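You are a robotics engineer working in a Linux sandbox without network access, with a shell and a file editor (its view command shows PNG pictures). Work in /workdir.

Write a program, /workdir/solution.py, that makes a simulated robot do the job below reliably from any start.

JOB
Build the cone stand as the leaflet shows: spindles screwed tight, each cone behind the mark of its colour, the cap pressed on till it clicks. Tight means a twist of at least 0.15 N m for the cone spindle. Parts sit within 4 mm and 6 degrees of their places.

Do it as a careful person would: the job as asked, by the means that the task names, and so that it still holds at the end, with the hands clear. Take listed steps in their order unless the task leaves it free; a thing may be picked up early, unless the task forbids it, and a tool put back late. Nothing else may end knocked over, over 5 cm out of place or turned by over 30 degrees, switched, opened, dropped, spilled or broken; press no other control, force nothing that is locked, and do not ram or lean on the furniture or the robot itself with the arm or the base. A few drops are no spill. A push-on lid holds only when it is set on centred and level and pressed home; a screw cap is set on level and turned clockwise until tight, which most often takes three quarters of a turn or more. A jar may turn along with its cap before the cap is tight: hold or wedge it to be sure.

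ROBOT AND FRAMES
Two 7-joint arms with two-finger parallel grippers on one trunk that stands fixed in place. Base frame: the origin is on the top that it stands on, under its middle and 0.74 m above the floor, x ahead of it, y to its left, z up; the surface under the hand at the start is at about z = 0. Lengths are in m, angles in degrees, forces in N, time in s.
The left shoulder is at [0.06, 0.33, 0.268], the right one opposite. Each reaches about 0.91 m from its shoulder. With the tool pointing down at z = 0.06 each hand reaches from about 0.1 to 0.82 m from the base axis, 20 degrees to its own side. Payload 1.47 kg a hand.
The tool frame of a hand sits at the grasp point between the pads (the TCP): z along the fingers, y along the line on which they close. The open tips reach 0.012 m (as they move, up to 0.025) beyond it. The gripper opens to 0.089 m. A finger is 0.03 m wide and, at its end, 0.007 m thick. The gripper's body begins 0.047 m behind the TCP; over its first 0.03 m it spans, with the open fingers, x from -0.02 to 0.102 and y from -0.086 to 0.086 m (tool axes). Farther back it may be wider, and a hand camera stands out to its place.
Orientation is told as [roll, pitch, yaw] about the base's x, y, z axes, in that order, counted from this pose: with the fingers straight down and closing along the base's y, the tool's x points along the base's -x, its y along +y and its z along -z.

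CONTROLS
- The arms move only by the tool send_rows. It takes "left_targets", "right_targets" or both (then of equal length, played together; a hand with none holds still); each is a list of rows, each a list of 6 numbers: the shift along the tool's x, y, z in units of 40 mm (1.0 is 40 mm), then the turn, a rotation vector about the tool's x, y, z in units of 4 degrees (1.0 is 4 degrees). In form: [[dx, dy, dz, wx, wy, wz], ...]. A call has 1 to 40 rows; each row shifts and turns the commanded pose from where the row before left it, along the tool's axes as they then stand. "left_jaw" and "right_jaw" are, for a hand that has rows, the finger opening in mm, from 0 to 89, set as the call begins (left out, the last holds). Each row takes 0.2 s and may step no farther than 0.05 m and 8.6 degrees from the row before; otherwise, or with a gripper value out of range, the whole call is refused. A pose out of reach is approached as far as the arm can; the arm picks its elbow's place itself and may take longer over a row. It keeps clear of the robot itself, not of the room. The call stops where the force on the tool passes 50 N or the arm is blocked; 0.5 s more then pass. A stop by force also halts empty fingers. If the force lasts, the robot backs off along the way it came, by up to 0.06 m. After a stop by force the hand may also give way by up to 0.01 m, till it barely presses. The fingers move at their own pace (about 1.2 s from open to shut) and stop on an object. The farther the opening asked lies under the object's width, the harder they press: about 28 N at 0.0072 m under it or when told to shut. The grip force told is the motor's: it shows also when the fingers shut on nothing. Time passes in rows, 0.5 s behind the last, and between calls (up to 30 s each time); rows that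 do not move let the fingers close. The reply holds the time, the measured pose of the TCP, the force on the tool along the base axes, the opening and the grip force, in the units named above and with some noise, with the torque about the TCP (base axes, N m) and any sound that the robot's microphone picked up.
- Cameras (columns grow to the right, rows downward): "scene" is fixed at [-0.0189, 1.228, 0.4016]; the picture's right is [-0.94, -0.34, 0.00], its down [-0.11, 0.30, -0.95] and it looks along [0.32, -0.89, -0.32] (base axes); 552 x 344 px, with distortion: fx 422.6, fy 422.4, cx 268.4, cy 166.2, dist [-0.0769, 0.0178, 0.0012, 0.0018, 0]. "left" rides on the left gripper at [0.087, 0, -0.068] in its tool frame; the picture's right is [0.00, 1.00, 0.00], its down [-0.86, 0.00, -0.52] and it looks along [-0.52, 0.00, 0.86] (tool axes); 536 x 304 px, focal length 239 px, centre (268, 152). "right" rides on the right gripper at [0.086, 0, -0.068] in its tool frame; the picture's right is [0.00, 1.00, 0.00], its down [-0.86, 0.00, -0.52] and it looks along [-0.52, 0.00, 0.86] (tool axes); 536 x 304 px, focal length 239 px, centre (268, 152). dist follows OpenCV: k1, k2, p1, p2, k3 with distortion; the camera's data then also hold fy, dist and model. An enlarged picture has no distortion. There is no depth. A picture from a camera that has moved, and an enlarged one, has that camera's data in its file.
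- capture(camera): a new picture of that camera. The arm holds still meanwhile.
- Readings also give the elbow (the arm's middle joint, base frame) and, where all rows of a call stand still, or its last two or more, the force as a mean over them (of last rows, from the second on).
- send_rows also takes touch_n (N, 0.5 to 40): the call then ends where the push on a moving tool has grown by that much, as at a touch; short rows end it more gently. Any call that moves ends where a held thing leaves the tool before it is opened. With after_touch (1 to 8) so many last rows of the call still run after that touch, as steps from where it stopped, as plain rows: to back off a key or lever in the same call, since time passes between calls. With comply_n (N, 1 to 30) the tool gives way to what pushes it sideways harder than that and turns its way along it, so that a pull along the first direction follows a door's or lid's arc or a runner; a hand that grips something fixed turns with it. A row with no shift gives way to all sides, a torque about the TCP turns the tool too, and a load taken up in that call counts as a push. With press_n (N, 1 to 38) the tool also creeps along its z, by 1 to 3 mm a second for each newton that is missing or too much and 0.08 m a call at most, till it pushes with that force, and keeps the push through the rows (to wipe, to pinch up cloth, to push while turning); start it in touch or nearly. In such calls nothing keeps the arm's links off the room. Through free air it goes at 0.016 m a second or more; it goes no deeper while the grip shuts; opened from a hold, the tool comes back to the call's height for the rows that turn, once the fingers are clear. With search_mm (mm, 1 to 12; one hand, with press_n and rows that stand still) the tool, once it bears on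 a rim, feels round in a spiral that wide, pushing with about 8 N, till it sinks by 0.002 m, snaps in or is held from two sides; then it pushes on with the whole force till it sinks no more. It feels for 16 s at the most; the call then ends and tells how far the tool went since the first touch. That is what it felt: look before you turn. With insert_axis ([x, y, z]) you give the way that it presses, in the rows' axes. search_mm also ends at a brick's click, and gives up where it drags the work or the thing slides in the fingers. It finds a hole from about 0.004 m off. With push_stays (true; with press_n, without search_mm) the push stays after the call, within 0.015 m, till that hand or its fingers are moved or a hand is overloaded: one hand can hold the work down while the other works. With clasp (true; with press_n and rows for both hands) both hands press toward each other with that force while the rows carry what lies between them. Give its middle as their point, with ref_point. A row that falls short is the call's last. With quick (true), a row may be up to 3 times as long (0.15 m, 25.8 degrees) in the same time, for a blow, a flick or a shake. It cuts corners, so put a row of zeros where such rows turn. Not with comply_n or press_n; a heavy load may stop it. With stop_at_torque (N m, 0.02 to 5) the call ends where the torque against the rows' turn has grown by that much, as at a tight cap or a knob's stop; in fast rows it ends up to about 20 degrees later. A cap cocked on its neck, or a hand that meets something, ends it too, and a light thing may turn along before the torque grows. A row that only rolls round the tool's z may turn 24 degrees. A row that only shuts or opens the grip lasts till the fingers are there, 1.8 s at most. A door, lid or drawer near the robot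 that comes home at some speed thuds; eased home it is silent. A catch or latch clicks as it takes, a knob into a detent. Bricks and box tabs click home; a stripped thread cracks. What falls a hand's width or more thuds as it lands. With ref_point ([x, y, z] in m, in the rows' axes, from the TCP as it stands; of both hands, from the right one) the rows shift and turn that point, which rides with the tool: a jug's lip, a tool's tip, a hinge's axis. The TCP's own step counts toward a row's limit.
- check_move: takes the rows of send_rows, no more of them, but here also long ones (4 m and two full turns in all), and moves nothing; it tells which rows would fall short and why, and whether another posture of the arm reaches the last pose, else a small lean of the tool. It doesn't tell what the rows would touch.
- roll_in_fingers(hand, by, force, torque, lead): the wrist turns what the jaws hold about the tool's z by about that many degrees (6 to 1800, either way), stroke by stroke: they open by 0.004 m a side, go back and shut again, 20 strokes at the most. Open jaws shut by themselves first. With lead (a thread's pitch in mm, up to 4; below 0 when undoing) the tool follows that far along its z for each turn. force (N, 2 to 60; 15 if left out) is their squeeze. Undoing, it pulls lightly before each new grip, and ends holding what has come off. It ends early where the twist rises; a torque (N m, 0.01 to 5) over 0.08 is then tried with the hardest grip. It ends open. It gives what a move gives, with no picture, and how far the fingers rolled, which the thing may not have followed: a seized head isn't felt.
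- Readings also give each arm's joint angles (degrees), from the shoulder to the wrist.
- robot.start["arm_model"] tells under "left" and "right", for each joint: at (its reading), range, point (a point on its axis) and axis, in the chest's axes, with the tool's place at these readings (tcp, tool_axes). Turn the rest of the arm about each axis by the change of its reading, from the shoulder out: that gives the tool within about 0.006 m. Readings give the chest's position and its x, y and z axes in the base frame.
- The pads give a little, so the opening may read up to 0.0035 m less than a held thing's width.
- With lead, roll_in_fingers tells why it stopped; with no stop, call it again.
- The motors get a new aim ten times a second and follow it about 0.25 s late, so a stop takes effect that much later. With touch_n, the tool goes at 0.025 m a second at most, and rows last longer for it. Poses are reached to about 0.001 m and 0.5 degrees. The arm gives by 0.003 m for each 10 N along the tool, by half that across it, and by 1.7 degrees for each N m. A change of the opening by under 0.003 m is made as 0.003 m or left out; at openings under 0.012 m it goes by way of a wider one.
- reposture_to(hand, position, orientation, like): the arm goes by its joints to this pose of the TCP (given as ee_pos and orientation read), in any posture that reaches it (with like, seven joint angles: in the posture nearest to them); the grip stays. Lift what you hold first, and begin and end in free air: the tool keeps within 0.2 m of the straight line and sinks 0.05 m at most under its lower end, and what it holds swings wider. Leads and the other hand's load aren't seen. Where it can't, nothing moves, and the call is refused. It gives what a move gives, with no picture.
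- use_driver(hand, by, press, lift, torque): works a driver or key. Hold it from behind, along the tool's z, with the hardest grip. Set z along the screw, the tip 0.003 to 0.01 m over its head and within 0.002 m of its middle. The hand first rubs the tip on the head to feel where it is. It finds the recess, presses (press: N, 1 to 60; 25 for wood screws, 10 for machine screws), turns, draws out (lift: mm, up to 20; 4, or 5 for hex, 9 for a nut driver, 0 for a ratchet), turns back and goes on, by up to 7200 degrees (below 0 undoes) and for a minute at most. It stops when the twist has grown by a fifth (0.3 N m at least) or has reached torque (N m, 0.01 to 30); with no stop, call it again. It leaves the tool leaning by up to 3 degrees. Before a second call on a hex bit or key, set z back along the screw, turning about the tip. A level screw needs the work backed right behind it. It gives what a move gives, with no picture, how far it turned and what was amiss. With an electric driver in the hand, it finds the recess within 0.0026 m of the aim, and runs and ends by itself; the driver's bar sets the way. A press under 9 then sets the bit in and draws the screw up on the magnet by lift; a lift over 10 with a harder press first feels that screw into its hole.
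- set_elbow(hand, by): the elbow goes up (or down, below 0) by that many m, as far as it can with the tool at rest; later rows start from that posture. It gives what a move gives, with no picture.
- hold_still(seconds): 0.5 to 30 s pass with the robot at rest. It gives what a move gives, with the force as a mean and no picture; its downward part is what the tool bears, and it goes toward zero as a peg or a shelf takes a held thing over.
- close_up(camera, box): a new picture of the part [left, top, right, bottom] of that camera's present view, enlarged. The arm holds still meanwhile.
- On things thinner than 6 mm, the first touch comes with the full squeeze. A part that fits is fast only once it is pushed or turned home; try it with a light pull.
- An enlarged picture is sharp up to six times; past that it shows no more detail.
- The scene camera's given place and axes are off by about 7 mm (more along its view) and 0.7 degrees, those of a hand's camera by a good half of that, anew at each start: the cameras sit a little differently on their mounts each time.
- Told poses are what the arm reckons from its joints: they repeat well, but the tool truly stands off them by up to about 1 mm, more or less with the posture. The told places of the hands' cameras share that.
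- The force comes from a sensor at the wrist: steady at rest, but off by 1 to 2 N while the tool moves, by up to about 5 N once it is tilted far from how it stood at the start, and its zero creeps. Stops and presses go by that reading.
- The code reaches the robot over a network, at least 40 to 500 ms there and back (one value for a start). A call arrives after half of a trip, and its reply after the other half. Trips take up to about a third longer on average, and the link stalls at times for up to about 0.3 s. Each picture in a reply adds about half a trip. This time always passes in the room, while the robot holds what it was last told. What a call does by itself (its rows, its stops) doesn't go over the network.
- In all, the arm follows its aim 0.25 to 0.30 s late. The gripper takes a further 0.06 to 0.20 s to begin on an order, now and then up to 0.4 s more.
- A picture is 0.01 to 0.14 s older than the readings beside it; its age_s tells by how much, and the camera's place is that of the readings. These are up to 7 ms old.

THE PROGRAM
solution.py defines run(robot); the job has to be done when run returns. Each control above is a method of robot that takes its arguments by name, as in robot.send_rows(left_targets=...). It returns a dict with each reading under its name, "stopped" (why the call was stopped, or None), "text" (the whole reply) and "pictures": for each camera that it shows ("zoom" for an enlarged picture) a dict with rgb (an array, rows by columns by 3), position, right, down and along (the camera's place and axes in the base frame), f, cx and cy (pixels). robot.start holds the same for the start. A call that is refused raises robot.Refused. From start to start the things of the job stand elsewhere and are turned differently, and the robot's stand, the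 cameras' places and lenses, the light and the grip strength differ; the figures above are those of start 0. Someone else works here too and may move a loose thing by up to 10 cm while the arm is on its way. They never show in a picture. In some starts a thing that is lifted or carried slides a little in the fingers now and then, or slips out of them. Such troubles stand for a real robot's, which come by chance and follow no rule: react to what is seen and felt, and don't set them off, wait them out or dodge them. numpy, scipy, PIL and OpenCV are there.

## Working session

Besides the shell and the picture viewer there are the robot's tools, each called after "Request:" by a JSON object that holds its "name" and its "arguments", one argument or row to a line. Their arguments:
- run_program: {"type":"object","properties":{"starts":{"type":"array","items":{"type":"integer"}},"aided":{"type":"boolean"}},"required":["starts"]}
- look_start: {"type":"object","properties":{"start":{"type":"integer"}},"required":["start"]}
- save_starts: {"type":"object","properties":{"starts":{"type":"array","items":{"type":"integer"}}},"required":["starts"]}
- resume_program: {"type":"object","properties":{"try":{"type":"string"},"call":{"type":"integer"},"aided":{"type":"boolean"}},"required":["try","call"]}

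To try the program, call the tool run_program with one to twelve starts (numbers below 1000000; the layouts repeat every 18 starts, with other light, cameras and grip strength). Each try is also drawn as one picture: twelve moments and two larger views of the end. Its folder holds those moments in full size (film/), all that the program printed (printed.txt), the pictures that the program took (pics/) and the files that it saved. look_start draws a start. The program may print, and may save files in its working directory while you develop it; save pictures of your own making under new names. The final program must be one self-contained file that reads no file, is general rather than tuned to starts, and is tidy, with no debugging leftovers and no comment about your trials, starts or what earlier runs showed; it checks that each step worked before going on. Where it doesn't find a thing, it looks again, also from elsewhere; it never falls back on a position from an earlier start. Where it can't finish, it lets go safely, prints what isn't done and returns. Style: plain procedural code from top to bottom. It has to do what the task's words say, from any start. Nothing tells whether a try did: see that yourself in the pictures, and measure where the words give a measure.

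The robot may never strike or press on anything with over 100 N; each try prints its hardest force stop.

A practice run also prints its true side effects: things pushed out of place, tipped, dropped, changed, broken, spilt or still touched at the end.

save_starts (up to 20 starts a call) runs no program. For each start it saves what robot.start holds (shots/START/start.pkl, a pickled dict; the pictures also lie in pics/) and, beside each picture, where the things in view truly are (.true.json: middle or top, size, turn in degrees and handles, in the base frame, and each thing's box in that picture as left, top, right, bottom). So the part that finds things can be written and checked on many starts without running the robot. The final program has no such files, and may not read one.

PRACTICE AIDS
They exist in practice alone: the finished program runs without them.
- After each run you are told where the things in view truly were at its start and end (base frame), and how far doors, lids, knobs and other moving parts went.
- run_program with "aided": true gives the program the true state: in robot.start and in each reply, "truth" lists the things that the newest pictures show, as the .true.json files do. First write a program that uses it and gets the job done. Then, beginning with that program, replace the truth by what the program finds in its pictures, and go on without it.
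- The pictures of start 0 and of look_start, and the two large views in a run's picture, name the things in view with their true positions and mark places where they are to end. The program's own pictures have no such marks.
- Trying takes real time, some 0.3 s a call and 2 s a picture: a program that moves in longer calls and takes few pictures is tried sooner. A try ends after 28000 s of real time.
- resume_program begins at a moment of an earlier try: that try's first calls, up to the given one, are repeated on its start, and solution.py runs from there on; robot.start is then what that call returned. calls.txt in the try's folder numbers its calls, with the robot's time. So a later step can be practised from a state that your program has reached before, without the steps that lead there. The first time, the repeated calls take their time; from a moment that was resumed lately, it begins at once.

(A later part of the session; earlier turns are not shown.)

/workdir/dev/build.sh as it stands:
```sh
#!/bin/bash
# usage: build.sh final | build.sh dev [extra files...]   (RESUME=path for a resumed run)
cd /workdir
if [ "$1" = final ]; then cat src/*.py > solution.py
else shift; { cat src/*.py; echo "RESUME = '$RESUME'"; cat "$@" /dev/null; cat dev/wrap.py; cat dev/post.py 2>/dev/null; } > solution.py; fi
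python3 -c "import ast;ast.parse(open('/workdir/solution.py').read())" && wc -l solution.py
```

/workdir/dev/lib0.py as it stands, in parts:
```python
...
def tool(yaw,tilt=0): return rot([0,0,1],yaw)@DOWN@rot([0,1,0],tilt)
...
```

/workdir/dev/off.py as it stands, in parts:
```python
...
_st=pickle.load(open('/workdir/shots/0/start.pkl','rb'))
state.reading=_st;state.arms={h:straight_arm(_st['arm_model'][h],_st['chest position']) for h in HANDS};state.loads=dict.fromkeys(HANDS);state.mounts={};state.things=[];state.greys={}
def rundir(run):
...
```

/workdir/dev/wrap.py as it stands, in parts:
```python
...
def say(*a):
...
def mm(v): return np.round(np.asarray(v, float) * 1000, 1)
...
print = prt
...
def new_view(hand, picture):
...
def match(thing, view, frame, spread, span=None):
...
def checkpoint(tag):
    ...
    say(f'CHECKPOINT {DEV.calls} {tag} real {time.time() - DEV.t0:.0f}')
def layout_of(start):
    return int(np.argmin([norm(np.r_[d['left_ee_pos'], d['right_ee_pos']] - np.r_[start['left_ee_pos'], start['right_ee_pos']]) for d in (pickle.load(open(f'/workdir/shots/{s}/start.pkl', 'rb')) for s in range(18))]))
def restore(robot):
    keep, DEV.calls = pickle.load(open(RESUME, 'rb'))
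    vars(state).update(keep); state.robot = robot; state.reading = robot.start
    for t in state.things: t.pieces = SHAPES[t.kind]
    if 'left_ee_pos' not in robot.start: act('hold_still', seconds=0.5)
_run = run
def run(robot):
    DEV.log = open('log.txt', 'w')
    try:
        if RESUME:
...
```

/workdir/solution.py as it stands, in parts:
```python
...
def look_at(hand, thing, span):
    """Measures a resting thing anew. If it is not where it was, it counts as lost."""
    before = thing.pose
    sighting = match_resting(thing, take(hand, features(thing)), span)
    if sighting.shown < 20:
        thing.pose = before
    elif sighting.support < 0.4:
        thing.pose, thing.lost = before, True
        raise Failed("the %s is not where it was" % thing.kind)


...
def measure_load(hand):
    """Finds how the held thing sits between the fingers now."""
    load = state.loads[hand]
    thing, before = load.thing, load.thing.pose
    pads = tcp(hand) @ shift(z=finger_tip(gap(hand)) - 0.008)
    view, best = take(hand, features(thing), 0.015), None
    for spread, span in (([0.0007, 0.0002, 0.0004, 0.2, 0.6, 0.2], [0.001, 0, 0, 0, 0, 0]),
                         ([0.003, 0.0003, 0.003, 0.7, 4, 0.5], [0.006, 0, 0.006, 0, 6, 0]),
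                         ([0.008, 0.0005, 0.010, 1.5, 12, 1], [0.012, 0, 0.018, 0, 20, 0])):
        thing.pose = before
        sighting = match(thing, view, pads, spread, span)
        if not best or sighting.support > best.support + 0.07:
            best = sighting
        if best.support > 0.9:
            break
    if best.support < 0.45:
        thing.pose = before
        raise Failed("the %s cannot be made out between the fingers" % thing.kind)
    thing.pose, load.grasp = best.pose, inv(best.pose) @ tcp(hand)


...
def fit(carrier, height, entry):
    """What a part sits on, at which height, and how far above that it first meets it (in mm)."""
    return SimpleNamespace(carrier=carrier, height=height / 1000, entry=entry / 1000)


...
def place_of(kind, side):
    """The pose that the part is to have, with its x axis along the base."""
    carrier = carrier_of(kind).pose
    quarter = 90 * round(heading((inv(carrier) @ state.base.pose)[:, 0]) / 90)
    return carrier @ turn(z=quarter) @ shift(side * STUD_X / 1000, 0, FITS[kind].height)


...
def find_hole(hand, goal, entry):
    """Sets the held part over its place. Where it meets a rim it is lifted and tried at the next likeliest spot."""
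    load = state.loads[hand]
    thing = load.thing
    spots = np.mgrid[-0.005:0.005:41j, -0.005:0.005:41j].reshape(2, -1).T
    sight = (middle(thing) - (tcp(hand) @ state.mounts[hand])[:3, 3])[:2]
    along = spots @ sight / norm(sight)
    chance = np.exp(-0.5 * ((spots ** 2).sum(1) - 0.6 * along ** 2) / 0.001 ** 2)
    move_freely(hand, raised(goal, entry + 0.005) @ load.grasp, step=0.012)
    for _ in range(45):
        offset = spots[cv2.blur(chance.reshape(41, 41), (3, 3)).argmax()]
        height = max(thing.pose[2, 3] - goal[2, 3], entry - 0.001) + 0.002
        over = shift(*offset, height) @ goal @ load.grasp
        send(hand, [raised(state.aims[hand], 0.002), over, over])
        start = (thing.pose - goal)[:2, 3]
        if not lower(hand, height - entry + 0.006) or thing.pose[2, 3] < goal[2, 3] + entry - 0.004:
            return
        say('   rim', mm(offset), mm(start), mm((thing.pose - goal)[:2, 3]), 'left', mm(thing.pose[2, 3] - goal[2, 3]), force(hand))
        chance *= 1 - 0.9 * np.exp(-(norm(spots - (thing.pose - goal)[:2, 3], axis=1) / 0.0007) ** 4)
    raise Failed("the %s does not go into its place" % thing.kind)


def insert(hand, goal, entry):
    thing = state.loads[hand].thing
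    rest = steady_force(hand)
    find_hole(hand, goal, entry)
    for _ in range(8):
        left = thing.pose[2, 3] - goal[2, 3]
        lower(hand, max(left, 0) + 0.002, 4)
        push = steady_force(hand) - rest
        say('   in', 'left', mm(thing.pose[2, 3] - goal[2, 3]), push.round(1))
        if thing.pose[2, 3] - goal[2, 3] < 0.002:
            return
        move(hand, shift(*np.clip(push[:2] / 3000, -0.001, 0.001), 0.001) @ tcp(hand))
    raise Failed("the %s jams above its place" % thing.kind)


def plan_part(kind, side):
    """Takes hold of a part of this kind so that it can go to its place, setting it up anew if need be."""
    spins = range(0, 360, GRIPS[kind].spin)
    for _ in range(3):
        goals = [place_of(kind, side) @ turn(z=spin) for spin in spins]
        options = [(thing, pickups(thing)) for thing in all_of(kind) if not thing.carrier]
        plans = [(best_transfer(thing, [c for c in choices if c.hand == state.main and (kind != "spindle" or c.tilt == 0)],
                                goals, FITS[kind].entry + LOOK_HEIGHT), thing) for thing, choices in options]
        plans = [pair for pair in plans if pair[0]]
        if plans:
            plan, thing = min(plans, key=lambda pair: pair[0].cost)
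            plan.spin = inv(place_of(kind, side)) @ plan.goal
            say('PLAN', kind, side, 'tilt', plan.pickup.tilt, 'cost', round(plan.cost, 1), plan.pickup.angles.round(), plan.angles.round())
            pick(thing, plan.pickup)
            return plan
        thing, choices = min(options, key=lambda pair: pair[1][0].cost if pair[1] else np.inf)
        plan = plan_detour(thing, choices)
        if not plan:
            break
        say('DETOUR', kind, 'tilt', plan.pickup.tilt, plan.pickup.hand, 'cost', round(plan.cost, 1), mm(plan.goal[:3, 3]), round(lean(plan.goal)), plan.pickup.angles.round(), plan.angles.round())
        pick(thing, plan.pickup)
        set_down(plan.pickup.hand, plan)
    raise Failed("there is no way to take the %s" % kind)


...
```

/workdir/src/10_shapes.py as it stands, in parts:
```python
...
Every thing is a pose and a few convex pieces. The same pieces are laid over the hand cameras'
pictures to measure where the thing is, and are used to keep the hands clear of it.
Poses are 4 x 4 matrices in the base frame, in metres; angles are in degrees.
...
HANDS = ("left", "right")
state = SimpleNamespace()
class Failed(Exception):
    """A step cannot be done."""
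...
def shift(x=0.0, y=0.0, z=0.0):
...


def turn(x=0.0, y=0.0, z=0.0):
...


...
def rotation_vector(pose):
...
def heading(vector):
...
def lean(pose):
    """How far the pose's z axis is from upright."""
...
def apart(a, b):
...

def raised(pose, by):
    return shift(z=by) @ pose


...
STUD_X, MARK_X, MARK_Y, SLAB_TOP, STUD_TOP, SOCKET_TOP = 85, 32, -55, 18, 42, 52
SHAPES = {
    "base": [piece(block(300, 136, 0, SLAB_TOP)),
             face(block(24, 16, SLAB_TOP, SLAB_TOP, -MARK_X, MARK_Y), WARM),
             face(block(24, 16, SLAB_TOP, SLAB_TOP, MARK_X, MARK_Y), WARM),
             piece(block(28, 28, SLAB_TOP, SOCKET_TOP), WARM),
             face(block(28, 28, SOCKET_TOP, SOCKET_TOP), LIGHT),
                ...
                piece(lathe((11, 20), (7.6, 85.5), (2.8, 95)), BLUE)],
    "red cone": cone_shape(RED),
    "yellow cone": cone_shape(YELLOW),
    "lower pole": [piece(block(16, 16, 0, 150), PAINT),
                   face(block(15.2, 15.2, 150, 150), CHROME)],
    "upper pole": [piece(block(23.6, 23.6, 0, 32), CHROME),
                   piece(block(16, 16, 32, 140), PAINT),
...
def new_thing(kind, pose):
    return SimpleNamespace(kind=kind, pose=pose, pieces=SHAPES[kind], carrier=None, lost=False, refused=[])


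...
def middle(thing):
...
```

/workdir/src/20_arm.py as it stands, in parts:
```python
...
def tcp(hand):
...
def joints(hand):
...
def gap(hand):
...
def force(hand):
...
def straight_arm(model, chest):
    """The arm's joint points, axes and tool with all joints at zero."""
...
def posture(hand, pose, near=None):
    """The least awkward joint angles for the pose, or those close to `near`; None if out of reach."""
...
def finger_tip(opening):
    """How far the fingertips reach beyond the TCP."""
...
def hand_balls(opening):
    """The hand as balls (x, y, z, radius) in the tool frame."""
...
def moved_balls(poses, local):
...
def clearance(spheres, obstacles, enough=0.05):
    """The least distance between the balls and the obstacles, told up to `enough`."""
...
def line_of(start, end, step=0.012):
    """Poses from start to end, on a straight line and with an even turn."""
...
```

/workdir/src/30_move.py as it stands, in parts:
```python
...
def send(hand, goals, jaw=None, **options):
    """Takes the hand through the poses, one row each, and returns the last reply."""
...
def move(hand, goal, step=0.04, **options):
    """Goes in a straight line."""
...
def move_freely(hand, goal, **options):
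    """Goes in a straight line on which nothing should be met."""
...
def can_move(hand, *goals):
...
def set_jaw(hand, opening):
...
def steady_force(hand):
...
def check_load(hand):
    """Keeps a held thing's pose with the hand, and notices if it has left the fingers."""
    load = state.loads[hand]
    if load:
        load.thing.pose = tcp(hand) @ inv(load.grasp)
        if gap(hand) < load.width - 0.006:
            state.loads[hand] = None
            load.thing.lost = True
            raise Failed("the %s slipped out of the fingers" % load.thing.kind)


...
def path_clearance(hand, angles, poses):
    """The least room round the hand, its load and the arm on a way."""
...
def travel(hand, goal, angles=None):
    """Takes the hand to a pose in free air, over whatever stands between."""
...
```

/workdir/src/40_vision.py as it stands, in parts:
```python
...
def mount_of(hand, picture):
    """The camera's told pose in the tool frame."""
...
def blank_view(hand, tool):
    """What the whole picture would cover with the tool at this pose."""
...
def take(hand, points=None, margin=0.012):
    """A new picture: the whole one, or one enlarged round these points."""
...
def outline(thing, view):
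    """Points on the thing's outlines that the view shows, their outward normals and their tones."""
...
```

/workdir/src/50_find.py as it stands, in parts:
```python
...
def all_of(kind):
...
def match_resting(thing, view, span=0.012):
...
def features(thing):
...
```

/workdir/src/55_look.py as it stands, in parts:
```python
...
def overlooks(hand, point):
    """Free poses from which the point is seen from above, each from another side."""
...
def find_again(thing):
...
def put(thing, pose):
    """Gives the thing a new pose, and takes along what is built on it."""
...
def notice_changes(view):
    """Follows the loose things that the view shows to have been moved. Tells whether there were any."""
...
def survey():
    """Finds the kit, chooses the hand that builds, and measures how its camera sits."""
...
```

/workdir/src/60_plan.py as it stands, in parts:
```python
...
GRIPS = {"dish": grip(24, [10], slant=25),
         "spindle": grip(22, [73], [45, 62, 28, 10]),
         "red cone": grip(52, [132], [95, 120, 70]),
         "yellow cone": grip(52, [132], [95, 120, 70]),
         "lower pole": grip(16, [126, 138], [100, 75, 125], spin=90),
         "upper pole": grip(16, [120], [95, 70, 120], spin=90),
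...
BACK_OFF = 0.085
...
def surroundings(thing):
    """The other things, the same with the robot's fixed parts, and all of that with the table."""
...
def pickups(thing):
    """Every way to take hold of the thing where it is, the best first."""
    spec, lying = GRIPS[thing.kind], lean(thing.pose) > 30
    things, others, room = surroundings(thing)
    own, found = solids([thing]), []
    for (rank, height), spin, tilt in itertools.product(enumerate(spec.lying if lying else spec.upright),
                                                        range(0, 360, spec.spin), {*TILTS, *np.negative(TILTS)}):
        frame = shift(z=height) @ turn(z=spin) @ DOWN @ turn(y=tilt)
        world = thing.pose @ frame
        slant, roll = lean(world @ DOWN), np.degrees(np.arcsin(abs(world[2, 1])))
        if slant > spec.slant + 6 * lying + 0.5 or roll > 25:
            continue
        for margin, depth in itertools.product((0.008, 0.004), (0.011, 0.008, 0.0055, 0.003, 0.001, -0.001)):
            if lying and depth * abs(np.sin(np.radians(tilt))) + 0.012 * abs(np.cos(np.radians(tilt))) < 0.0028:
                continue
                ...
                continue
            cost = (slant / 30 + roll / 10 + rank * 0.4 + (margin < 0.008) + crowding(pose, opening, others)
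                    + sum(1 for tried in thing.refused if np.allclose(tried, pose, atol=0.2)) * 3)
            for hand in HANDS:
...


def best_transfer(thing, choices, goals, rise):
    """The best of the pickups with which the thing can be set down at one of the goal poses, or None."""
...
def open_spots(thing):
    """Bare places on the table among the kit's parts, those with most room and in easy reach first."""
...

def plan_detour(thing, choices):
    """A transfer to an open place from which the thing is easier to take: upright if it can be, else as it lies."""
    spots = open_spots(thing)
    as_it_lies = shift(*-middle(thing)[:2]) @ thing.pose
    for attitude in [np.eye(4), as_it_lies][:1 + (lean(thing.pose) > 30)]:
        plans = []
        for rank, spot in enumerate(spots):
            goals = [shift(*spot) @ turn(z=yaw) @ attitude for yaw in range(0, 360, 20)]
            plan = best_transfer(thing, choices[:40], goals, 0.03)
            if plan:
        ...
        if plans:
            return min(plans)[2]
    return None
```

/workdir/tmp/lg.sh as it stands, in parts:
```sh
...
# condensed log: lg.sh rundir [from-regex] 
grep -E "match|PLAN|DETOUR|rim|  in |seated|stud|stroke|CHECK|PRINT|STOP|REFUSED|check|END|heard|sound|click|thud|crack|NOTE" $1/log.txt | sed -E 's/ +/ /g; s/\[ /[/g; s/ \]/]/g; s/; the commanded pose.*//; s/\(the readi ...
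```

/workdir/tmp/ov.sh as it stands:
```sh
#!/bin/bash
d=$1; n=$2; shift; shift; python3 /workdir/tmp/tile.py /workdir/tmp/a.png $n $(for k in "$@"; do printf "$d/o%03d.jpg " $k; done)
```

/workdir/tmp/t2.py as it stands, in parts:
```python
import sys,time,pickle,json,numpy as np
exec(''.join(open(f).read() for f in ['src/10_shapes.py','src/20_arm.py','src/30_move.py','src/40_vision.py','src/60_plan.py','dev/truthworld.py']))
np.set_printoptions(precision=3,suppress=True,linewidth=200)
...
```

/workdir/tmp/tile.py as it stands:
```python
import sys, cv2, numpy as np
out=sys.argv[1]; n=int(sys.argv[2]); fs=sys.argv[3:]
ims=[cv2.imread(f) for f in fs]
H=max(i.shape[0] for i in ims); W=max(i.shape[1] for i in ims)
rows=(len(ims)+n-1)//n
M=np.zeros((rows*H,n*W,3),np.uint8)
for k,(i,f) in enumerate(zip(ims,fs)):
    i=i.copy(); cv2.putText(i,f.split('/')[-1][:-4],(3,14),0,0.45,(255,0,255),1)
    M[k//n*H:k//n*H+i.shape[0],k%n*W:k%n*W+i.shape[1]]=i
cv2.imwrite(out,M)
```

```bash
cd /workdir; cp -r src tmp/src_ctx3; python3 - <<'EOF'
import re
def sub(path, old, new, count=1):
    s=open(path).read()
    assert s.count(old)>=1, (path, old)
    open(path,'w').write(s.replace(old,new) if count==0 else s.replace(old,new,count))

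sub('src/10_shapes.py','''    return SimpleNamespace(kind=kind, pose=pose, pieces=SHAPES[kind], carrier=None, lost=False, refused=[])
''','''    """A loose thing. Once it is built in it has a carrier and a side, and is done when it is also fast."""
    return SimpleNamespace(kind=kind, pose=pose, pieces=SHAPES[kind], carrier=None, side=None, done=False,
                           lost=False, tried=[])
''')
sub('src/10_shapes.py','''def raised(pose, by):''','''def is_like(a, b, distance, angle):
    return apart(a, b) < distance and norm(rotation_vector(inv(a) @ b)) < angle


def raised(pose, by):''')
sub('src/30_move.py','''        if gap(hand) < load.width - 0.006:
            state.loads[hand] = None
            load.thing.lost = True
''','''        if gap(hand) < 0.006:
            state.loads[hand], state.retreats[hand] = None, raised(tcp(hand), 0.08)
            load.thing.lost = True
''')
sub('src/60_plan.py','''                    + sum(1 for tried in thing.refused if np.allclose(tried, pose, atol=0.2)) * 3)''',
'''                    + 3 * sum(is_like(tried, pose, 0.008, 15) for tried in thing.tried))''')
sub('src/60_plan.py','''def plan_detour(thing, choices):
    """A transfer to an open place from which the thing is easier to take: upright if it can be, else as it lies."""
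    spots = open_spots(thing)
    as_it_lies = shift(*-middle(thing)[:2]) @ thing.pose
    for attitude in [np.eye(4), as_it_lies][:1 + (lean(thing.pose) > 30)]:
''','''def plan_detour(thing, choices, rested):
    """A transfer to an open place from which the thing is easier to take: upright if it can be, else as it rested."""
    spots = open_spots(thing)
    as_it_lay = shift(*-middle(new_thing(thing.kind, rested))[:2]) @ rested
    for attitude in [np.eye(4), as_it_lay][:1 + (lean(rested) > 30)]:
''')
sub('src/60_plan.py','''best_transfer(thing, choices[:40], goals, 0.03)''','''best_transfer(thing, choices[:40], goals, 0.04)''')
sub('src/60_plan.py','''            return min(plans)[2]
    return None
''','''            return min(plans)[2]
    raise Failed("there is no way to move the %s" % thing.kind)
''')
EOF
cat > src/70_handle.py <<'EOF'
# ---------------------------------------------------------------- taking and setting down

def look_at(hand, thing, span):
    """Measures a resting thing anew. If it is not where it was, it counts as lost."""
    before = thing.pose
    sighting = match_resting(thing, take(hand, features(thing)), span)
    if sighting.shown < 20:
        thing.pose = before
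    elif sighting.support < 0.4:
        thing.pose, thing.lost = before, True
        raise Failed("the %s is not where it was" % thing.kind)


def pick(thing, pickup):
    """Takes hold of the thing, looking at it again on the way down, and lifts it clear."""
    hand, planned = pickup.hand, middle(thing)
    thing.tried.append(thing.pose @ pickup.grasp)
    travel(hand, thing.pose @ pickup.grasp @ shift(z=-BACK_OFF), pickup.angles)
    set_jaw(hand, pickup.opening)
    if notice_changes(take(hand)):
        raise Failed("something has been moved")
    look_at(hand, thing, 0.012)
    if norm(middle(thing) - planned) > 0.005:
        thing.tried.pop()
        raise Failed("the %s has shifted" % thing.kind)
    if not can_move(hand, thing.pose @ pickup.grasp):
        raise Failed("the arm cannot come at the %s that way" % thing.kind)

    state.retreats[hand] = tcp(hand)
    for back, step in ((0.045, 0.005), (0, 0.003)):
        goal = thing.pose @ pickup.grasp @ shift(z=-back)
        if move(hand, goal, step, touch_n=5)["stopped"] or apart(tcp(hand), goal) > 0.003:
            raise Failed("the fingers met something on the way to the %s" % thing.kind)
        seen = thing.pose
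        look_at(hand, thing, 0.004)
        if not back and apart(seen, thing.pose) > 0.002:
            move(hand, thing.pose @ pickup.grasp, 0.002, touch_n=5)
    set_jaw(hand, 0)
    if abs(gap(hand) - GRIPS[thing.kind].width) > 0.006:
        set_jaw(hand, pickup.opening)
        thing.lost = True
        raise Failed("the fingers did not close on the %s" % thing.kind)

    # The pads centre the thing and square it up, all but its pitch between them.
    pads = shift(z=finger_tip(gap(hand)) - 0.008)
    off = inv(thing.pose @ pickup.grasp @ pads) @ tcp(hand) @ pads
    grasp = pickup.grasp @ pads @ shift(off[0, 3], 0, off[2, 3]) @ turn(y=rotation_vector(off)[1]) @ inv(pads)
    state.loads[hand] = SimpleNamespace(hand=hand, thing=thing, grasp=grasp, opening=pickup.opening,
                                        rested=thing.pose, cost=0, tries=0)
    taken, state.retreats[hand] = tcp(hand), None
    if move(hand, raised(taken, 0.04), 0.005, touch_n=15)["stopped"]:
        move(hand, taken, 0.003, touch_n=15)
        let_go(hand)
        raise Failed("the %s does not come up freely" % thing.kind)
    thing.tried.pop()


def measure_load(hand):
    """Finds how the held thing sits between the fingers now. Tells whether it could be made out."""
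    load = state.loads[hand]
    thing, before = load.thing, load.thing.pose
    pads = tcp(hand) @ shift(z=finger_tip(gap(hand)) - 0.008)
    view, best = take(hand, features(thing), 0.015), None
    for spread, span in (([0.0007, 0.0002, 0.0004, 0.2, 0.6, 0.2], [0.001, 0, 0, 0, 0, 0]),
                         ([0.003, 0.0003, 0.003, 0.7, 4, 0.5], [0.006, 0, 0.006, 0, 6, 0]),
                         ([0.008, 0.0005, 0.010, 1.5, 12, 1], [0.012, 0, 0.018, 0, 20, 0])):
        thing.pose = before
        sighting = match(thing, view, pads, spread, span)
        if not best or sighting.support > best.support + 0.07:
            best = sighting
        if best.support > 0.9:
            break
    thing.pose = best.pose if best.support > 0.45 else before
    load.grasp = inv(thing.pose) @ tcp(hand)
    return best.support > 0.45


def lower(hand, by, push=3):
    """Goes down, slowly at the end, till it has come that far or pushes with that force. Tells which."""
    start = state.aims[hand]
    slow = raised(start, -max(0, by - 0.011))
    poses = line_of(start, slow, 0.003)[1:] + line_of(slow, raised(start, -by), 0.001)[1:]
    return bool(send(hand, poses, touch_n=push)["stopped"])


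def let_go(hand):
    load, state.loads[hand] = state.loads[hand], None
    set_jaw(hand, load.opening)
    state.retreats[hand] = tcp(hand) @ shift(z=-BACK_OFF)


def retreat(hand):
    """Draws the hand back from where it worked. A held thing that will not come along is let go."""
    load, pose = state.loads[hand], state.retreats[hand]
    if pose is None:
        return
    if load and move(hand, pose, 0.003, touch_n=6)["stopped"]:
        load.thing.lost = True
        let_go(hand)
    pose, state.retreats[hand] = state.retreats[hand], None
    move_freely(hand, pose, step=0.015)


def set_down(hand, plan):
    """Sets the held thing on a bare place of the table."""
    load = state.loads[hand]
    thing = load.thing
    travel(hand, raised(plan.goal @ load.grasp, plan.rise), plan.angles)
    state.retreats[hand] = tcp(hand)
    measure_load(hand)
    if not move(hand, raised(plan.goal @ load.grasp, 0.008), 0.004, touch_n=4)["stopped"]:
        lower(hand, 0.011, 2) or lower(hand, 0.011, 2)
    thing.pose = shift(*(thing.pose - plan.goal)[:2, 3]) @ plan.goal
    let_go(hand)
    retreat(hand)
    look_at(hand, thing, 0.012)


EOF
cat > src/80_job.py <<'EOF'
# ---------------------------------------------------------------- putting parts in their places

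def fit(carrier, height, entry):
    """What a part sits on, at which height, and how far above that it first meets it (in mm)."""
    return SimpleNamespace(carrier=carrier, height=height / 1000, entry=entry / 1000)


FITS = {"dish": fit("base", SLAB_TOP, 24), "spindle": fit("base", 32, 10),
        "red cone": fit("base", 20, 107), "yellow cone": fit("base", 20, 107),
        "lower pole": fit("base", SLAB_TOP, 34), "upper pole": fit("lower pole", 122, 28),
        "bar": fit("upper pole", 140, 24), "cap": fit("upper pole", 156, 8)}
LOOK_HEIGHT = 0.045


def carrier_of(kind):
    return all_of(FITS[kind].carrier)[0]


def place_of(kind, side):
    """The pose that the part is to have, with its x axis along the base."""
    carrier = carrier_of(kind).pose
    quarter = 90 * round(heading((inv(carrier) @ state.base.pose)[:, 0]) / 90)
    return carrier @ turn(z=quarter) @ shift(side * STUD_X / 1000, 0, FITS[kind].height)


def part_at(kind, side):
    return next((thing for thing in all_of(kind) if thing.carrier and thing.side == side), None)


def plan_fitting(thing, choices, side):
    """The best way to bring the thing to its place with one of these grasps, or None."""
    place = place_of(thing.kind, side)
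    goals = [place @ turn(z=spin) for spin in range(0, 360, GRIPS[thing.kind].spin)]
    plan = best_transfer(thing, [choice for choice in choices if choice.hand == state.main], goals,
                         FITS[thing.kind].entry + LOOK_HEIGHT)
    if plan:
        plan.spin = inv(place) @ plan.goal
    return plan


def take_part(kind, side):
    """Gets a part into the hand so that it can go to its place, setting it up anew if need be."""
    for hand, load in state.loads.items():
        if load:
            load.tries += 1
            plan = measure_load(hand) and load.tries < 3 and plan_fitting(load.thing, [load], side)
            if plan and load.thing.kind == kind:
                return plan
            set_down(hand, plan_detour(load.thing, [load], load.rested))
    for _ in range(4):
        options = [(thing, pickups(thing)) for thing in all_of(kind) if not thing.carrier]
        plans = [(plan_fitting(thing, choices, side), thing) for thing, choices in options]
        if any(plan for plan, _ in plans):
            plan, thing = min(plans, key=lambda pair: pair[0].cost if pair[0] else np.inf)
            pick(thing, plan.pickup)
            return plan
        thing, choices = min(options, key=lambda pair: pair[1][0].cost if pair[1] else np.inf)
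        plan = plan_detour(thing, choices, thing.pose)
        pick(thing, plan.pickup)
        set_down(plan.pickup.hand, plan)
    raise Failed("there is no way to take the %s" % kind)


def step_aside(hand, thing):
    """Moves the hand sideways, if need be, till its load does not hide the thing."""
    load, start, options = state.loads[hand], state.aims[hand], []
    for side in (0, 0.04, -0.04, 0.08, -0.08):
        pose = start @ shift(y=side)
        angles = posture(hand, pose, joints(hand))
        if not side or (angles is not None and path_clearance(hand, angles, line_of(start, pose)) > 0.012):
            load.thing.pose = pose @ inv(load.grasp)
            options.append((min(outline(thing, blank_view(hand, pose)).share, 0.45), -abs(side), side))
    check_load(hand)
    if max(options)[2]:
        move(hand, start @ shift(y=max(options)[2]))


def measure_carrier(hand, kind):
    """Measures anew what a part of this kind is to sit on."""
    carrier = carrier_of(kind)
    before, points = carrier.pose, features(carrier)
    if carrier is state.base:
        frame, spread = before, [0.002, 0.002, 0, 0, 0, 0.7]
    else:
        frame, spread = state.base.pose @ shift(z=0.035), [0.0005, 0.0005, 0.0005, 0.7, 0.7, 1.2]
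    view = take(hand, points[points[:, 2] > points[:, 2].max() - 0.06], 0.025)
    sighting = match(carrier, view, frame, spread, [0.006, 0.006, 0, 0, 0, 0])
    measured, carrier.pose = carrier.pose, before
    if sighting.shown >= 30 and sighting.support < 0.4:
        state.base.lost = True
        raise Failed("the %s is not where it was" % carrier.kind)
    if sighting.shown >= 30:
        put(carrier, measured)


def hops(hand, goal, entry):
    """Lowers the held part at its place and tells how far it got past the rim.

    Asked again, it lifts the part and tries the likeliest spot that is left.
    """
    load = state.loads[hand]
    thing = load.thing
    spots = np.mgrid[-0.005:0.005:41j, -0.005:0.005:41j].reshape(2, -1).T
    sight = (middle(thing) - (tcp(hand) @ state.mounts[hand])[:3, 3])[:2]
    along = spots @ sight / norm(sight)
    chance = np.exp(-0.5 * ((spots ** 2).sum(1) - 0.6 * along ** 2) / 0.001 ** 2)
    if move(hand, raised(goal, entry + 0.005) @ load.grasp, 0.005, touch_n=5)["stopped"]:
        raise Failed("the %s met something above its place" % thing.kind)
    for _ in range(40):
        offset = spots[cv2.blur(chance.reshape(41, 41), (3, 3)).argmax()]
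        height = max(thing.pose[2, 3] - goal[2, 3], entry - 0.001) + 0.002
        over = shift(*offset, height) @ goal @ load.grasp
        send(hand, [raised(state.aims[hand], 0.002), over, over])
        lower(hand, height - entry + 0.006)
        landed = (thing.pose - goal)[:3, 3]
        if landed[2] > entry + 0.004:
            raise Failed("the %s met something above its place" % thing.kind)
        yield entry - landed[2]
        chance *= 1 - 0.9 * np.exp(-(norm(spots - landed[:2], axis=1) / 0.0007) ** 4)
    raise Failed("the %s does not go into its place" % thing.kind)


def slide_home(hand, goal, entry):
    """Finds the hole or peg with the held part and lets the part down to its seat, giving way where it sticks."""
    thing = state.loads[hand].thing
    rest = steady_force(hand)
    next(sunk for sunk in hops(hand, goal, entry) if sunk > 0.004)
    for _ in range(8):
        lower(hand, max(thing.pose[2, 3] - goal[2, 3], 0) + 0.002, 4)
        if thing.pose[2, 3] - goal[2, 3] < 0.003:
            return
        push = steady_force(hand) - rest
        move(hand, shift(*np.clip(push[:2] / 3000, -0.001, 0.001), 0.001) @ tcp(hand))
    raise Failed("the %s jams above its place" % thing.kind)


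def settle_in(thing, side):
    """Looks, from up to three sides, whether a part that is not in sight elsewhere sits in its place."""
    hand, kind = state.main, thing.kind
    place = place_of(kind, side)
    for pose in itertools.chain([None], itertools.islice(overlooks(hand, place[:3, 3]), 2)):
        if pose is not None:
            travel(hand, pose)
        probe = new_thing(kind, place)
        spread = [0.001, 0.001, 0.004, 1, 1, 2 * (GRIPS[kind].spin >= 90)]
        sighting = match(probe, take(hand, features(probe)), place, spread, [0.002, 0.002, 0.008, 0, 0, 0])
        off = inv(place) @ probe.pose
        highest = 0.004 + (FITS[kind].entry if kind in ("spindle", "cap") else 0)
        if sighting.shown >= 40 and sighting.support > 0.5 and off[2, 3] < highest and lean(off) < 5:
            thing.pose, thing.carrier, thing.side, thing.lost = place, carrier_of(kind), side, False
            return True
    return False


def put_on(kind, side):
    hand, entry = state.main, FITS[kind].entry
    plan = take_part(kind, side)
    load = state.loads[hand]
    planned = plan.goal @ load.grasp
    travel(hand, raised(planned, plan.rise), plan.angles)
    if not measure_load(hand):
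        raise Failed("the %s cannot be made out between the fingers" % kind)
    step_aside(hand, carrier_of(kind))
    measure_carrier(hand, kind)
    goal = place_of(kind, side) @ plan.spin
    if not is_like(goal @ load.grasp, planned, 0.008, 4):
        raise Failed("the %s has slid between the fingers, or its place has shifted" % kind)
    state.retreats[hand] = raised(goal @ load.grasp, plan.rise)
    move_freely(hand, state.retreats[hand])
    if kind == "spindle":
        start_thread(hand, goal, entry)
    elif kind == "cap":
        push_on(hand, goal, entry)
    else:
        slide_home(hand, goal, entry)
    let_go(hand)
    load.thing.lost = True
    retreat(hand)
    if not settle_in(load.thing, side):
        raise Failed("the %s is not seen in its place" % kind)


# ---------------------------------------------------------------- screwing and pressing

PITCH = 0.00125


def start_thread(hand, goal, entry):
    next(sunk for sunk in hops(hand, goal, entry) if sunk > 0.002)


def push_on(hand, goal, entry):
    next(sunk for sunk in hops(hand, goal, entry) if sunk > 0.002)


def sweep(hand, centre, room, sign):
    """How far the hand can turn that way about its own axis."""
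    arm, angle = state.arms[hand], 0
    while abs(angle) < 110:
        further = angle + 10 * sign
        if (abs(joints(hand)[6] + further * arm.signs[6] * arm.tool[2, 2]) > 150
                or clearance(moved_balls(centre @ turn(z=further), hand_balls(0.03)), room) < 0.012):
            break
        angle = further
    return angle


def roll(hand, centre, start, end, step, pitch=0.0, **options):
    """Turns the hand about its axis from one angle to another; tells whether something stopped it."""
    angles = np.linspace(start, end, int(abs(end - start) / step) + 2)[1:]
    poses = [centre @ turn(z=angle) @ shift(z=(angle - start) * pitch / 360) for angle in angles]
    return bool(send(hand, poses, **options)["stopped"])


def tighten(spindle):
    """Screws the spindle down stroke by stroke, till the twist is well above what the job asks."""
    hand = state.main
    pickup = next((p for p in pickups(spindle) if p.hand == hand and p.tilt == 0), None)
    if not pickup:
        raise Failed("the hand cannot come at the spindle from above")
    travel(hand, spindle.pose @ pickup.grasp @ shift(z=-BACK_OFF), pickup.angles)
    set_jaw(hand, pickup.opening)
    measure_carrier(hand, "spindle")
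    centre, state.retreats[hand] = spindle.pose @ pickup.grasp, tcp(hand)
    if move(hand, centre, 0.005, touch_n=5)["stopped"] or apart(tcp(hand), centre) > 0.003:
        raise Failed("the fingers met something on the way to the spindle")
    first, last = (sweep(hand, centre, surroundings(spindle)[2], sign) for sign in (-1, 1))
    twists = [0.1, 0.23]
    for _ in range(60):
        roll(hand, centre, rotation_vector(inv(centre) @ tcp(hand))[2], first, 23)
        set_jaw(hand, 0)
        if gap(hand) < 0.012:
            raise Failed("the spindle is not between the fingers")
        if len(twists) == 2:
            is_stopped = roll(hand, centre, first, last, 12, PITCH, stop_at_torque=twists[0])
        else:
            is_stopped = roll(hand, centre, first, min(last, first + 70), 2, PITCH, stop_at_torque=twists[0])
        set_jaw(hand, 0.028)
        if is_stopped:
            twists.pop(0)
        if not twists:
            return retreat(hand)
    raise Failed("the spindle does not get tight")


def press_home(cap):
    pass


# ---------------------------------------------------------------- the job

def begin(robot):
    vars(state).clear()
    state.robot, state.reading, state.things, state.greys = robot, robot.start, [], {}
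    state.loads, state.retreats = dict.fromkeys(HANDS), dict.fromkeys(HANDS)
    state.aims = {hand: tcp(hand) for hand in HANDS}
    state.arms = {hand: straight_arm(robot.start["arm_model"][hand], robot.start["chest position"]) for hand in HANDS}
    state.mounts = {hand: mount_of(hand, robot.start["pictures"][hand]) for hand in HANDS}
    state.lenses = {hand: new_view(hand, robot.start["pictures"][hand]) for hand in HANDS}


def open_steps():
    """The leaflet's steps that are not done yet, in its order."""
    steps = [("dish", -1), ("dish", 1), ("spindle", -1), ("spindle", 1), ("yellow cone", -state.red_side),
             ("red cone", state.red_side), ("lower pole", 0), ("upper pole", 0), ("bar", 0), ("cap", 0)]
    return [step for step in steps if not (part_at(*step) and part_at(*step).done)]


def do_step(kind, side):
    for hand in HANDS:
        retreat(hand)
    for thing in state.things:
        if thing.lost and not (thing.kind == kind and not part_at(kind, side) and settle_in(thing, side)):
            find_again(thing)
    if not part_at(kind, side):
        put_on(kind, side)
    part = part_at(kind, side)
    if kind == "spindle":
        tighten(part)
    if kind == "cap":
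        press_home(part)
    part.done = True


def build():
    troubles = 0
    while open_steps() and troubles < 8:
        kind, side = open_steps()[0]
        try:
            do_step(kind, side)
            troubles = 0
        except Failed as trouble:
            print("%s: %s" % (kind, trouble))
            troubles += 1


def run(robot):
    begin(robot)
    survey()
    build()
EOF
python3 - <<'EOF'
s=open('/workdir/dev/wrap.py').read()
s=s.replace("def layout_of(start):","""def wrap(name, before=None, after=None):
    inner = globals()[name]
    def outer(*a, **k):
        if before: before(*a, **k)
        r = inner(*a, **k)
        if after: after(r, *a, **k)
        return r
    globals()[name] = outer
wrap('pick', lambda t, p: say('PLAN pick', t.kind, p.hand, 'tilt', p.tilt, 'cost', round(p.cost, 1), 'at', mm(t.pose[:3, 3]), 'lean', round(lean(t.pose)), p.angles.round()))
wrap('set_down', lambda h, p: say('DETOUR to', mm(p.goal[:3, 3]), 'lean', round(lean(p.goal)), 'cost', round(p.cost, 1), p.angles.round()))
wrap('do_step', None, lambda r, k, s: checkpoint('done ' + k))
wrap('survey', None, lambda r: checkpoint('surveyed'))
wrap('tighten', lambda s: checkpoint('before tighten'))
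wrap('press_home', lambda s: checkpoint('before press'))
wrap('let_go', lambda h: say('   seated', state.loads[h].thing.kind, mm(state.loads[h].thing.pose[:3, 3]), 'lean', round(lean(state.loads[h].thing.pose), 1)))
wrap('find_again', None, lambda r, t: say('NOTE found', t.kind, mm(t.pose[:3, 3]), 'lean', round(lean(t.pose))))
_hops = hops
def hops(hand, goal, entry):
    for sunk in _hops(hand, goal, entry):
        say('   rim' , mm((state.loads[hand].thing.pose - goal)[:2, 3]), 'sunk', mm(sunk), force(hand))
        yield sunk
def layout_of(start):""")
s=s.replace("    for t in state.things: t.pieces = SHAPES[t.kind]\n","""    for t in state.things:
        t.pieces = SHAPES[t.kind]
        if not hasattr(t, 'tried'):
            t.tried, t.done = [], bool(t.carrier)
            t.side = int(round((inv(state.base.pose) @ t.pose)[0, 3] / 0.085)) if t.carrier else None
""")
open('/workdir/dev/wrap.py','w').write(s)
EOF
cat > dev/r2.py <<'EOF'
def resumed():
    for k in ('upper pole','bar'):
        t=all_of(k)[0]; t.pose=raised(t.pose,-0.004)
    build()
def push_on(hand, goal, entry):
    thing=state.loads[hand].thing
    checkpoint('cap hover')
    next(sunk for sunk in hops(hand, goal, entry) if sunk > 0.0015)
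    for k in range(22):
        send(hand,[raised(state.aims[hand],-0.001)])
        say('NOTE cap', mm(thing.pose[2,3]-goal[2,3]), force(hand))
        if force(hand)[2]>30: break
    steady_force(hand)
    send(hand,[raised(tcp(hand),0.001)])
    measure_load(hand)
EOF
RESUME=/workdir/runs/014_start0/c418.pkl dev/build.sh dev dev/r2.py; grep -n "^41[6-9]" runs/014_start0/calls.txt; sed -n '415,422p' runs/014_start0/calls.txt | cut -c1-150
```

```text
1713 solution.py
416:416 697.5 s send_rows
417:417 699.4 s send_rows
418:418 699.6 s close_up
419:419 707.0 s reposture_to
415 696.2 s hold_still
416 697.5 s send_rows
417 699.4 s send_rows
418 699.6 s close_up
419 707.0 s reposture_to
420 709.0 s send_rows
421 709.2 s capture
422 709.5 s close_up
```

Request:
{"name": "resume_program", "arguments": {
  "try": "014_start0",
  "call": 418,
  "aided": true
}}

```text
start 0: the program ran to its end; ended at 761 s after 49 calls; force stops 0; side effects: none; picture: runs/015_start0/film.png
truly, at the start (base frame, m): cone dish middle [0.206, 0.694, 0.007], turned -67.0 degrees; thread cone middle [0.378, 0.373, 0.084], turned 3.0 degrees; cone dish middle [0.384, 0.706, 0.007], turned 2.0 degrees; thread cone middle [0.402, 0.495, 0.084], turned 12.0 degrees; lower pole middle [0.385, 0.275, 0.087], turned -90.0 degrees; upper pole middle [0.385, 0.185, 0.094], turned -90.0 degrees; thread guide bar middle [0.231, 0.037, 0.008], turned -13.0 degrees; cone spindle middle [0.326, 0.293, 0.048], turned 1.0 degrees; cone spindle middle [0.274, 0.195, 0.048], turned -2.0 degrees; pole cap middle [0.16, 0.202, 0.009], turned 53.0 degrees; leaflet middle [0.62, 0.361, 0.133], turned -89.0 degrees; cone stand base middle [0.225, 0.4, 0.026], turned -90.0 degrees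; base foam middle [0.29, -0.145, 0.012], turned 0.0 degrees; latex layer middle [0.29, -0.233, 0.012], turned 0.0 degrees
truly, at the end (base frame, m): cone dish middle [0.224, 0.315, 0.025], turned -166.0 degrees; thread cone middle [0.226, 0.485, 0.105], turned 48.0 degrees; cone dish middle [0.224, 0.486, 0.025], turned 5.0 degrees; thread cone middle [0.224, 0.314, 0.105], turned -28.0 degrees; lower pole middle [0.225, 0.4, 0.093], turned -90.0 degrees; upper pole middle [0.225, 0.4, 0.222], turned -89.0 degrees; thread guide bar middle [0.226, 0.4, 0.288], turned 90.0 degrees; pole cap middle [0.225, 0.4, 0.305], turned -168.0 degrees; cone stand base middle [0.225, 0.4, 0.026], turned -90.0 degrees; pocket spring middle [0.355, -0.492, 0.05], turned 140.0 degrees; pocket spring middle [0.355, -0.576, 0.05], turned -150.0 degrees; pocket spring middle [0.355, -0.408, 0.05], turned 0.0 degrees
```

```bash
cd /workdir; cat runs/015_start0/log.txt | sed -E 's/ +/ /g; s/; the commanded pose.*//' | cut -c1-220; tmp/ov.sh runs/015_start0 3 0 2 3 4 5 6 7 8 9 2>&1 | tail -1
```

```text
PLAN pick cap left tilt -20 cost 0.7 at [158.5 201.1 0. ] lean 0 [ 50. -28. 0. 162. 2. 65. 3.]
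#419 t706 repost l {like: [51, -38, -1, 135, 1, 103, 4]} p[182.5 175.9 308.9] F[0.5, 0.3, 0.4] M[-0.04, 0.02, 0.04] g39.7 q[ 50 -38 0 135 1 103 4] 
#420 t708 send_r l {targets: 6} p[183. 176.3 109.2] F[0.5, 0.6, 0.7] M[-0.1, 0.02, 0.05] g39.7 
 match o0 v1 cap sup 1.00 n 90 share 1.00 d [1.4 1.3 0. ] [ 0. 0. -0.] at [159.9 202.4 0. ]
#424 t712 send_r l {targets: 9, touch_n: 5} p[174.7 187.1 71.4] F[0.1, 0.3, 0.9] M[-0.08, -0.05, 0.03] g39.7 
 match o1 v2 cap sup 1.00 n 90 share 1.00 d [ 0.6 -1.1 0. ] [ 0. 0. -0.] at [160.5 201.2 0. ]
#426 t716 send_r l {targets: 15, touch_n: 5} p[164.7 196.7 28.5] F[0.4, 0.5, 0.8] M[-0.1, 0.0, 0.04] g39.7 
 match o2 v3 cap sup 0.74 n 90 share 1.00 d [ 0.3 -0.4 0. ] [ 0. 0. -0.] at [160.8 200.9 0. ]
#428 t717 send_r l {targets: 1, jaw: 0.0} p[164.8 196.6 29. ] F[0.4, 0.2, 2.3] M[-0.07, -0.02, 0.03] g24.4 
#429 t720 send_r l {targets: 9, touch_n: 15} p[165.2 196.5 68.6] F[0.8, 0.2, 0.7] M[-0.06, 0.05, 0.04] g24.4 
#430 t722 send_r l {targets: 7} p[165.1 196. 343.7] F[0.6, 0.3, 0.3] M[-0.05, 0.05, 0.03] g24.4 
#431 t725 repost l {like: [-46, -46, 0, 129, 15, 111, 46]} p[224.7 406.3 378.5] F[0.4, 0.3, 0.2] M[-0.04, 0.02, -0.01] g24.4 q[-46 -46 0 129 15 111 47] 
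#432 t726 send_r l {targets: 1} p[224.6 405.6 378.1] F[0.3, 0.0, 0.2] M[-0.01, 0.02, -0.02] g24.4 
 match o3 v4 cap sup 0.58 n 43 share 0.48 d [-0.2 0.1 0.1] [-0. 0.1 0. ] at [224.7 399.6 349.1]
 match o4 v4 cap sup 0.89 n 44 share 0.49 d [-1.8 0.1 2.1] [ 0.1 1.2 -0. ] at [224.6 397.7 347.7]
 match o5 v4 cap sup 0.89 n 44 share 0.49 d [-2.2 0.2 2.6] [ 0.6 1.4 -0.2] at [224.5 397.2 347.4]
#434 t727 send_r l {targets: 1} p[265.3 404.7 378.4] F[0.6, 0.1, 0.5] M[0.0, 0.03, -0.02] g24.4 
 match o6 v5 upper pole sup 0.78 n 64 share 0.23 d [-0.1 -0.1 -0. ] [-0.2 -0.2 0. ] at [225.2 400.4 140. ]
#436 t728 send_r l {targets: 1} p[225. 410. 379.2] F[0.1, 0.0, 0.5] M[0.02, 0.0, -0.02] g24.4 
CHECKPOINT 436 cap hover real 179
#437 t731 send_r l {targets: 8, touch_n: 5} p[225.5 409.8 338.2] F[0.4, 0.1, 0.4] M[0.0, 0.02, -0.02] g24.4 
#438 t732 send_r l {targets: 3} p[225.5 409.8 340.5] F[0.3, 0.0, 0.2] M[0.0, 0.0, -0.02] g24.4 
#439 t735 send_r l {targets: 13, touch_n: 3} p[225.8 409. 331.2] F[0.2, 0.2, 0.6] M[-0.02, 0.0, -0.01] g24.4 STOP stopped in row 12 (left hand): the force on the tool changed by as much as was asked
 rim [ 0.1 -0.8] sunk 3.0 [0.2 0.2 0.6]
#440 t736 send_r l {targets: 1} p[226.2 409. 330.4] F[0.3, 0.1, 0.6] M[0.0, 0.01, -0.02] g24.4 
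NOTE cap 4.2 [0.3 0.1 0.6]
#441 t737 send_r l {targets: 1} p[226.2 408.8 329.1] F[0.3, 0.0, 0.4] M[-0.01, 0.03, -0.03] g24.4 
NOTE cap 2.9 [0.3 0. 0.4]
#442 t738 send_r l {targets: 1} p[226. 409. 328.2] F[0.7, 0.0, 0.5] M[0.0, 0.06, -0.04] g24.4 
NOTE cap 2.0 [0.7 0. 0.5]
#443 t738 send_r l {targets: 1} p[226. 409. 328.3] F[0.7, 0.1, 0.6] M[0.01, 0.06, -0.05] g24.4 
NOTE cap 2.1 [0.7 0.1 0.6]
#444 t739 send_r l {targets: 1} p[225.9 408.9 327.1] F[0.7, 0.3, 0.6] M[-0.02, 0.08, -0.05] g24.4 
NOTE cap 0.9 [0.7 0.3 0.6]
#445 t740 send_r l {targets: 1} p[226. 408.8 326.4] F[0.5, 0.4, 1.8] M[-0.03, 0.05, -0.03] g24.4 
NOTE cap 0.2 [0.5 0.4 1.8]
#446 t741 send_r l {targets: 1} p[226.3 409.3 326.2] F[0.4, 0.4, 5.3] M[-0.04, 0.03, -0.03] g24.4 
NOTE cap 0.0 [0.4 0.4 5.3]
#447 t742 send_r l {targets: 1} p[226.3 409.3 326.2] F[0.5, 0.3, 5.2] M[-0.04, 0.05, -0.03] g24.4 
NOTE cap 0.0 [0.5 0.3 5.2]
#448 t743 send_r l {targets: 1} p[226.1 410.4 326.1] F[0.4, 0.3, 7.3] M[-0.08, 0.05, -0.01] g24.4 
NOTE cap -0.1 [0.4 0.3 7.3]
#449 t744 send_r l {targets: 1} p[226. 409.7 325.9] F[0.3, 0.4, 9.0] M[-0.12, 0.02, -0.02] g24.4 
NOTE cap -0.3 [0.3 0.4 9. ]
#450 t745 send_r l {targets: 1} p[226.4 410.6 325.1] F[-0.1, 0.3, 9.2] M[-0.06, 0.04, -0.02] g24.4 heard: snap
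NOTE cap -1.1 [-0.1 0.3 9.2]
#451 t746 send_r l {targets: 1} p[225.8 410.7 325.2] F[0.0, 0.1, 11.4] M[-0.09, 0.06, -0.02] g24.8 
NOTE cap -1.0 [ 0. 0.1 11.4]
#452 t747 send_r l {targets: 1} p[226.3 410.6 325.1] F[0.1, 0.2, 13.6] M[-0.1, 0.05, -0.02] g24.8 
NOTE cap -1.1 [ 0.1 0.2 13.6]
#453 t748 send_r l {targets: 1} p[226.2 410.4 325. ] F[0.2, 0.2, 15.5] M[-0.13, 0.05, -0.02] g24.8 
NOTE cap -1.2 [ 0.2 0.2 15.5]
#454 t748 send_r l {targets: 1} p[226.5 410.6 324.9] F[0.5, 0.1, 17.5] M[-0.15, 0.07, -0.03] g24.8 
NOTE cap -1.3 [ 0.5 0.1 17.5]
#455 t749 send_r l {targets: 1} p[227. 411. 324.7] F[0.4, 0.0, 19.4] M[-0.16, 0.0, -0.03] g24.8 
NOTE cap -1.5 [ 0.4 0. 19.4]
#456 t750 send_r l {targets: 1} p[226.4 411.1 324.1] F[0.3, 0.3, 20.0] M[-0.21, 0.0, -0.05] g24.8 
NOTE cap -2.1 [ 0.3 0.3 20. ]
#457 t751 send_r l {targets: 1} p[226.7 411.8 323.3] F[0.3, 0.3, 20.3] M[-0.17, 0.03, -0.04] g24.8 
NOTE cap -2.9 [ 0.3 0.3 20.3]
#458 t752 send_r l {targets: 1} p[226.5 411.7 322.8] F[0.4, 0.0, 20.9] M[-0.13, 0.05, -0.05] g24.8 
NOTE cap -3.4 [ 0.4 0. 20.9]
#459 t753 send_r l {targets: 1} p[226.6 412. 322.4] F[0.3, 0.4, 22.1] M[-0.14, 0.05, -0.04] g24.8 
NOTE cap -3.8 [ 0.3 0.4 22.1]
#460 t754 send_r l {targets: 1} p[226.8 411.7 322.3] F[0.3, 0.6, 23.2] M[-0.14, 0.07, -0.04] g24.8 
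NOTE cap -3.9 [ 0.3 0.6 23.2]
#461 t755 send_r l {targets: 1} p[226.9 411.9 321.4] F[0.0, 0.5, 23.8] M[-0.09, 0.03, -0.03] g24.8 
NOTE cap -4.8 [ 0. 0.5 23.8]
#462 t756 hold_s l {seconds: 0.5} p[226.8 411.8 321.3] F[0.0, 0.3, 23.8] M[-0.08, 0.02, -0.01] g24.8 
#463 t757 send_r l {targets: 1} p[226.3 412.6 321.8] F[0.3, 0.3, -1.1] M[-0.04, 0.0, -0.02] g24.8 
 match o7 v6 cap sup 0.49 n 41 share 0.46 d [-0. 0. -0.] [-0. -0. 0.] at [226.6 404. 291.6]
 match o8 v6 cap sup 0.80 n 41 share 0.46 d [-0.8 -0.3 -3.1] [ 0.1 -3.5 0. ] at [226.3 403.5 294.9]
 match o9 v6 cap sup 0.68 n 44 share 0.49 d [ 5. 0.2 -9.7] [-0.5 5.5 0.2] at [227. 413.7 298.7]
 seated cap [226.3 403.5 294.9] lean 3.4
#465 t759 send_r l {targets: 1, jaw: 41.0} p[226.4 412.3 323. ] F[0.3, 0.3, 0.6] M[-0.03, 0.01, -0.02] g40.7 
#466 t761 send_r l {targets: 6} p[225.2 443.4 403.2] F[0.5, 0.2, 0.5] M[-0.02, 0.06, -0.04] g40.7 
 match o10 v7 cap sup 0.97 n 90 share 1.00 d [ 0.1 -0. 0.2] [0.1 0.1 0. ] at [225.5 400.9 296.3]
CHECKPOINT 467 before press real 280
CHECKPOINT 467 done cap real 280
END real 280 calls 467 views 8
```

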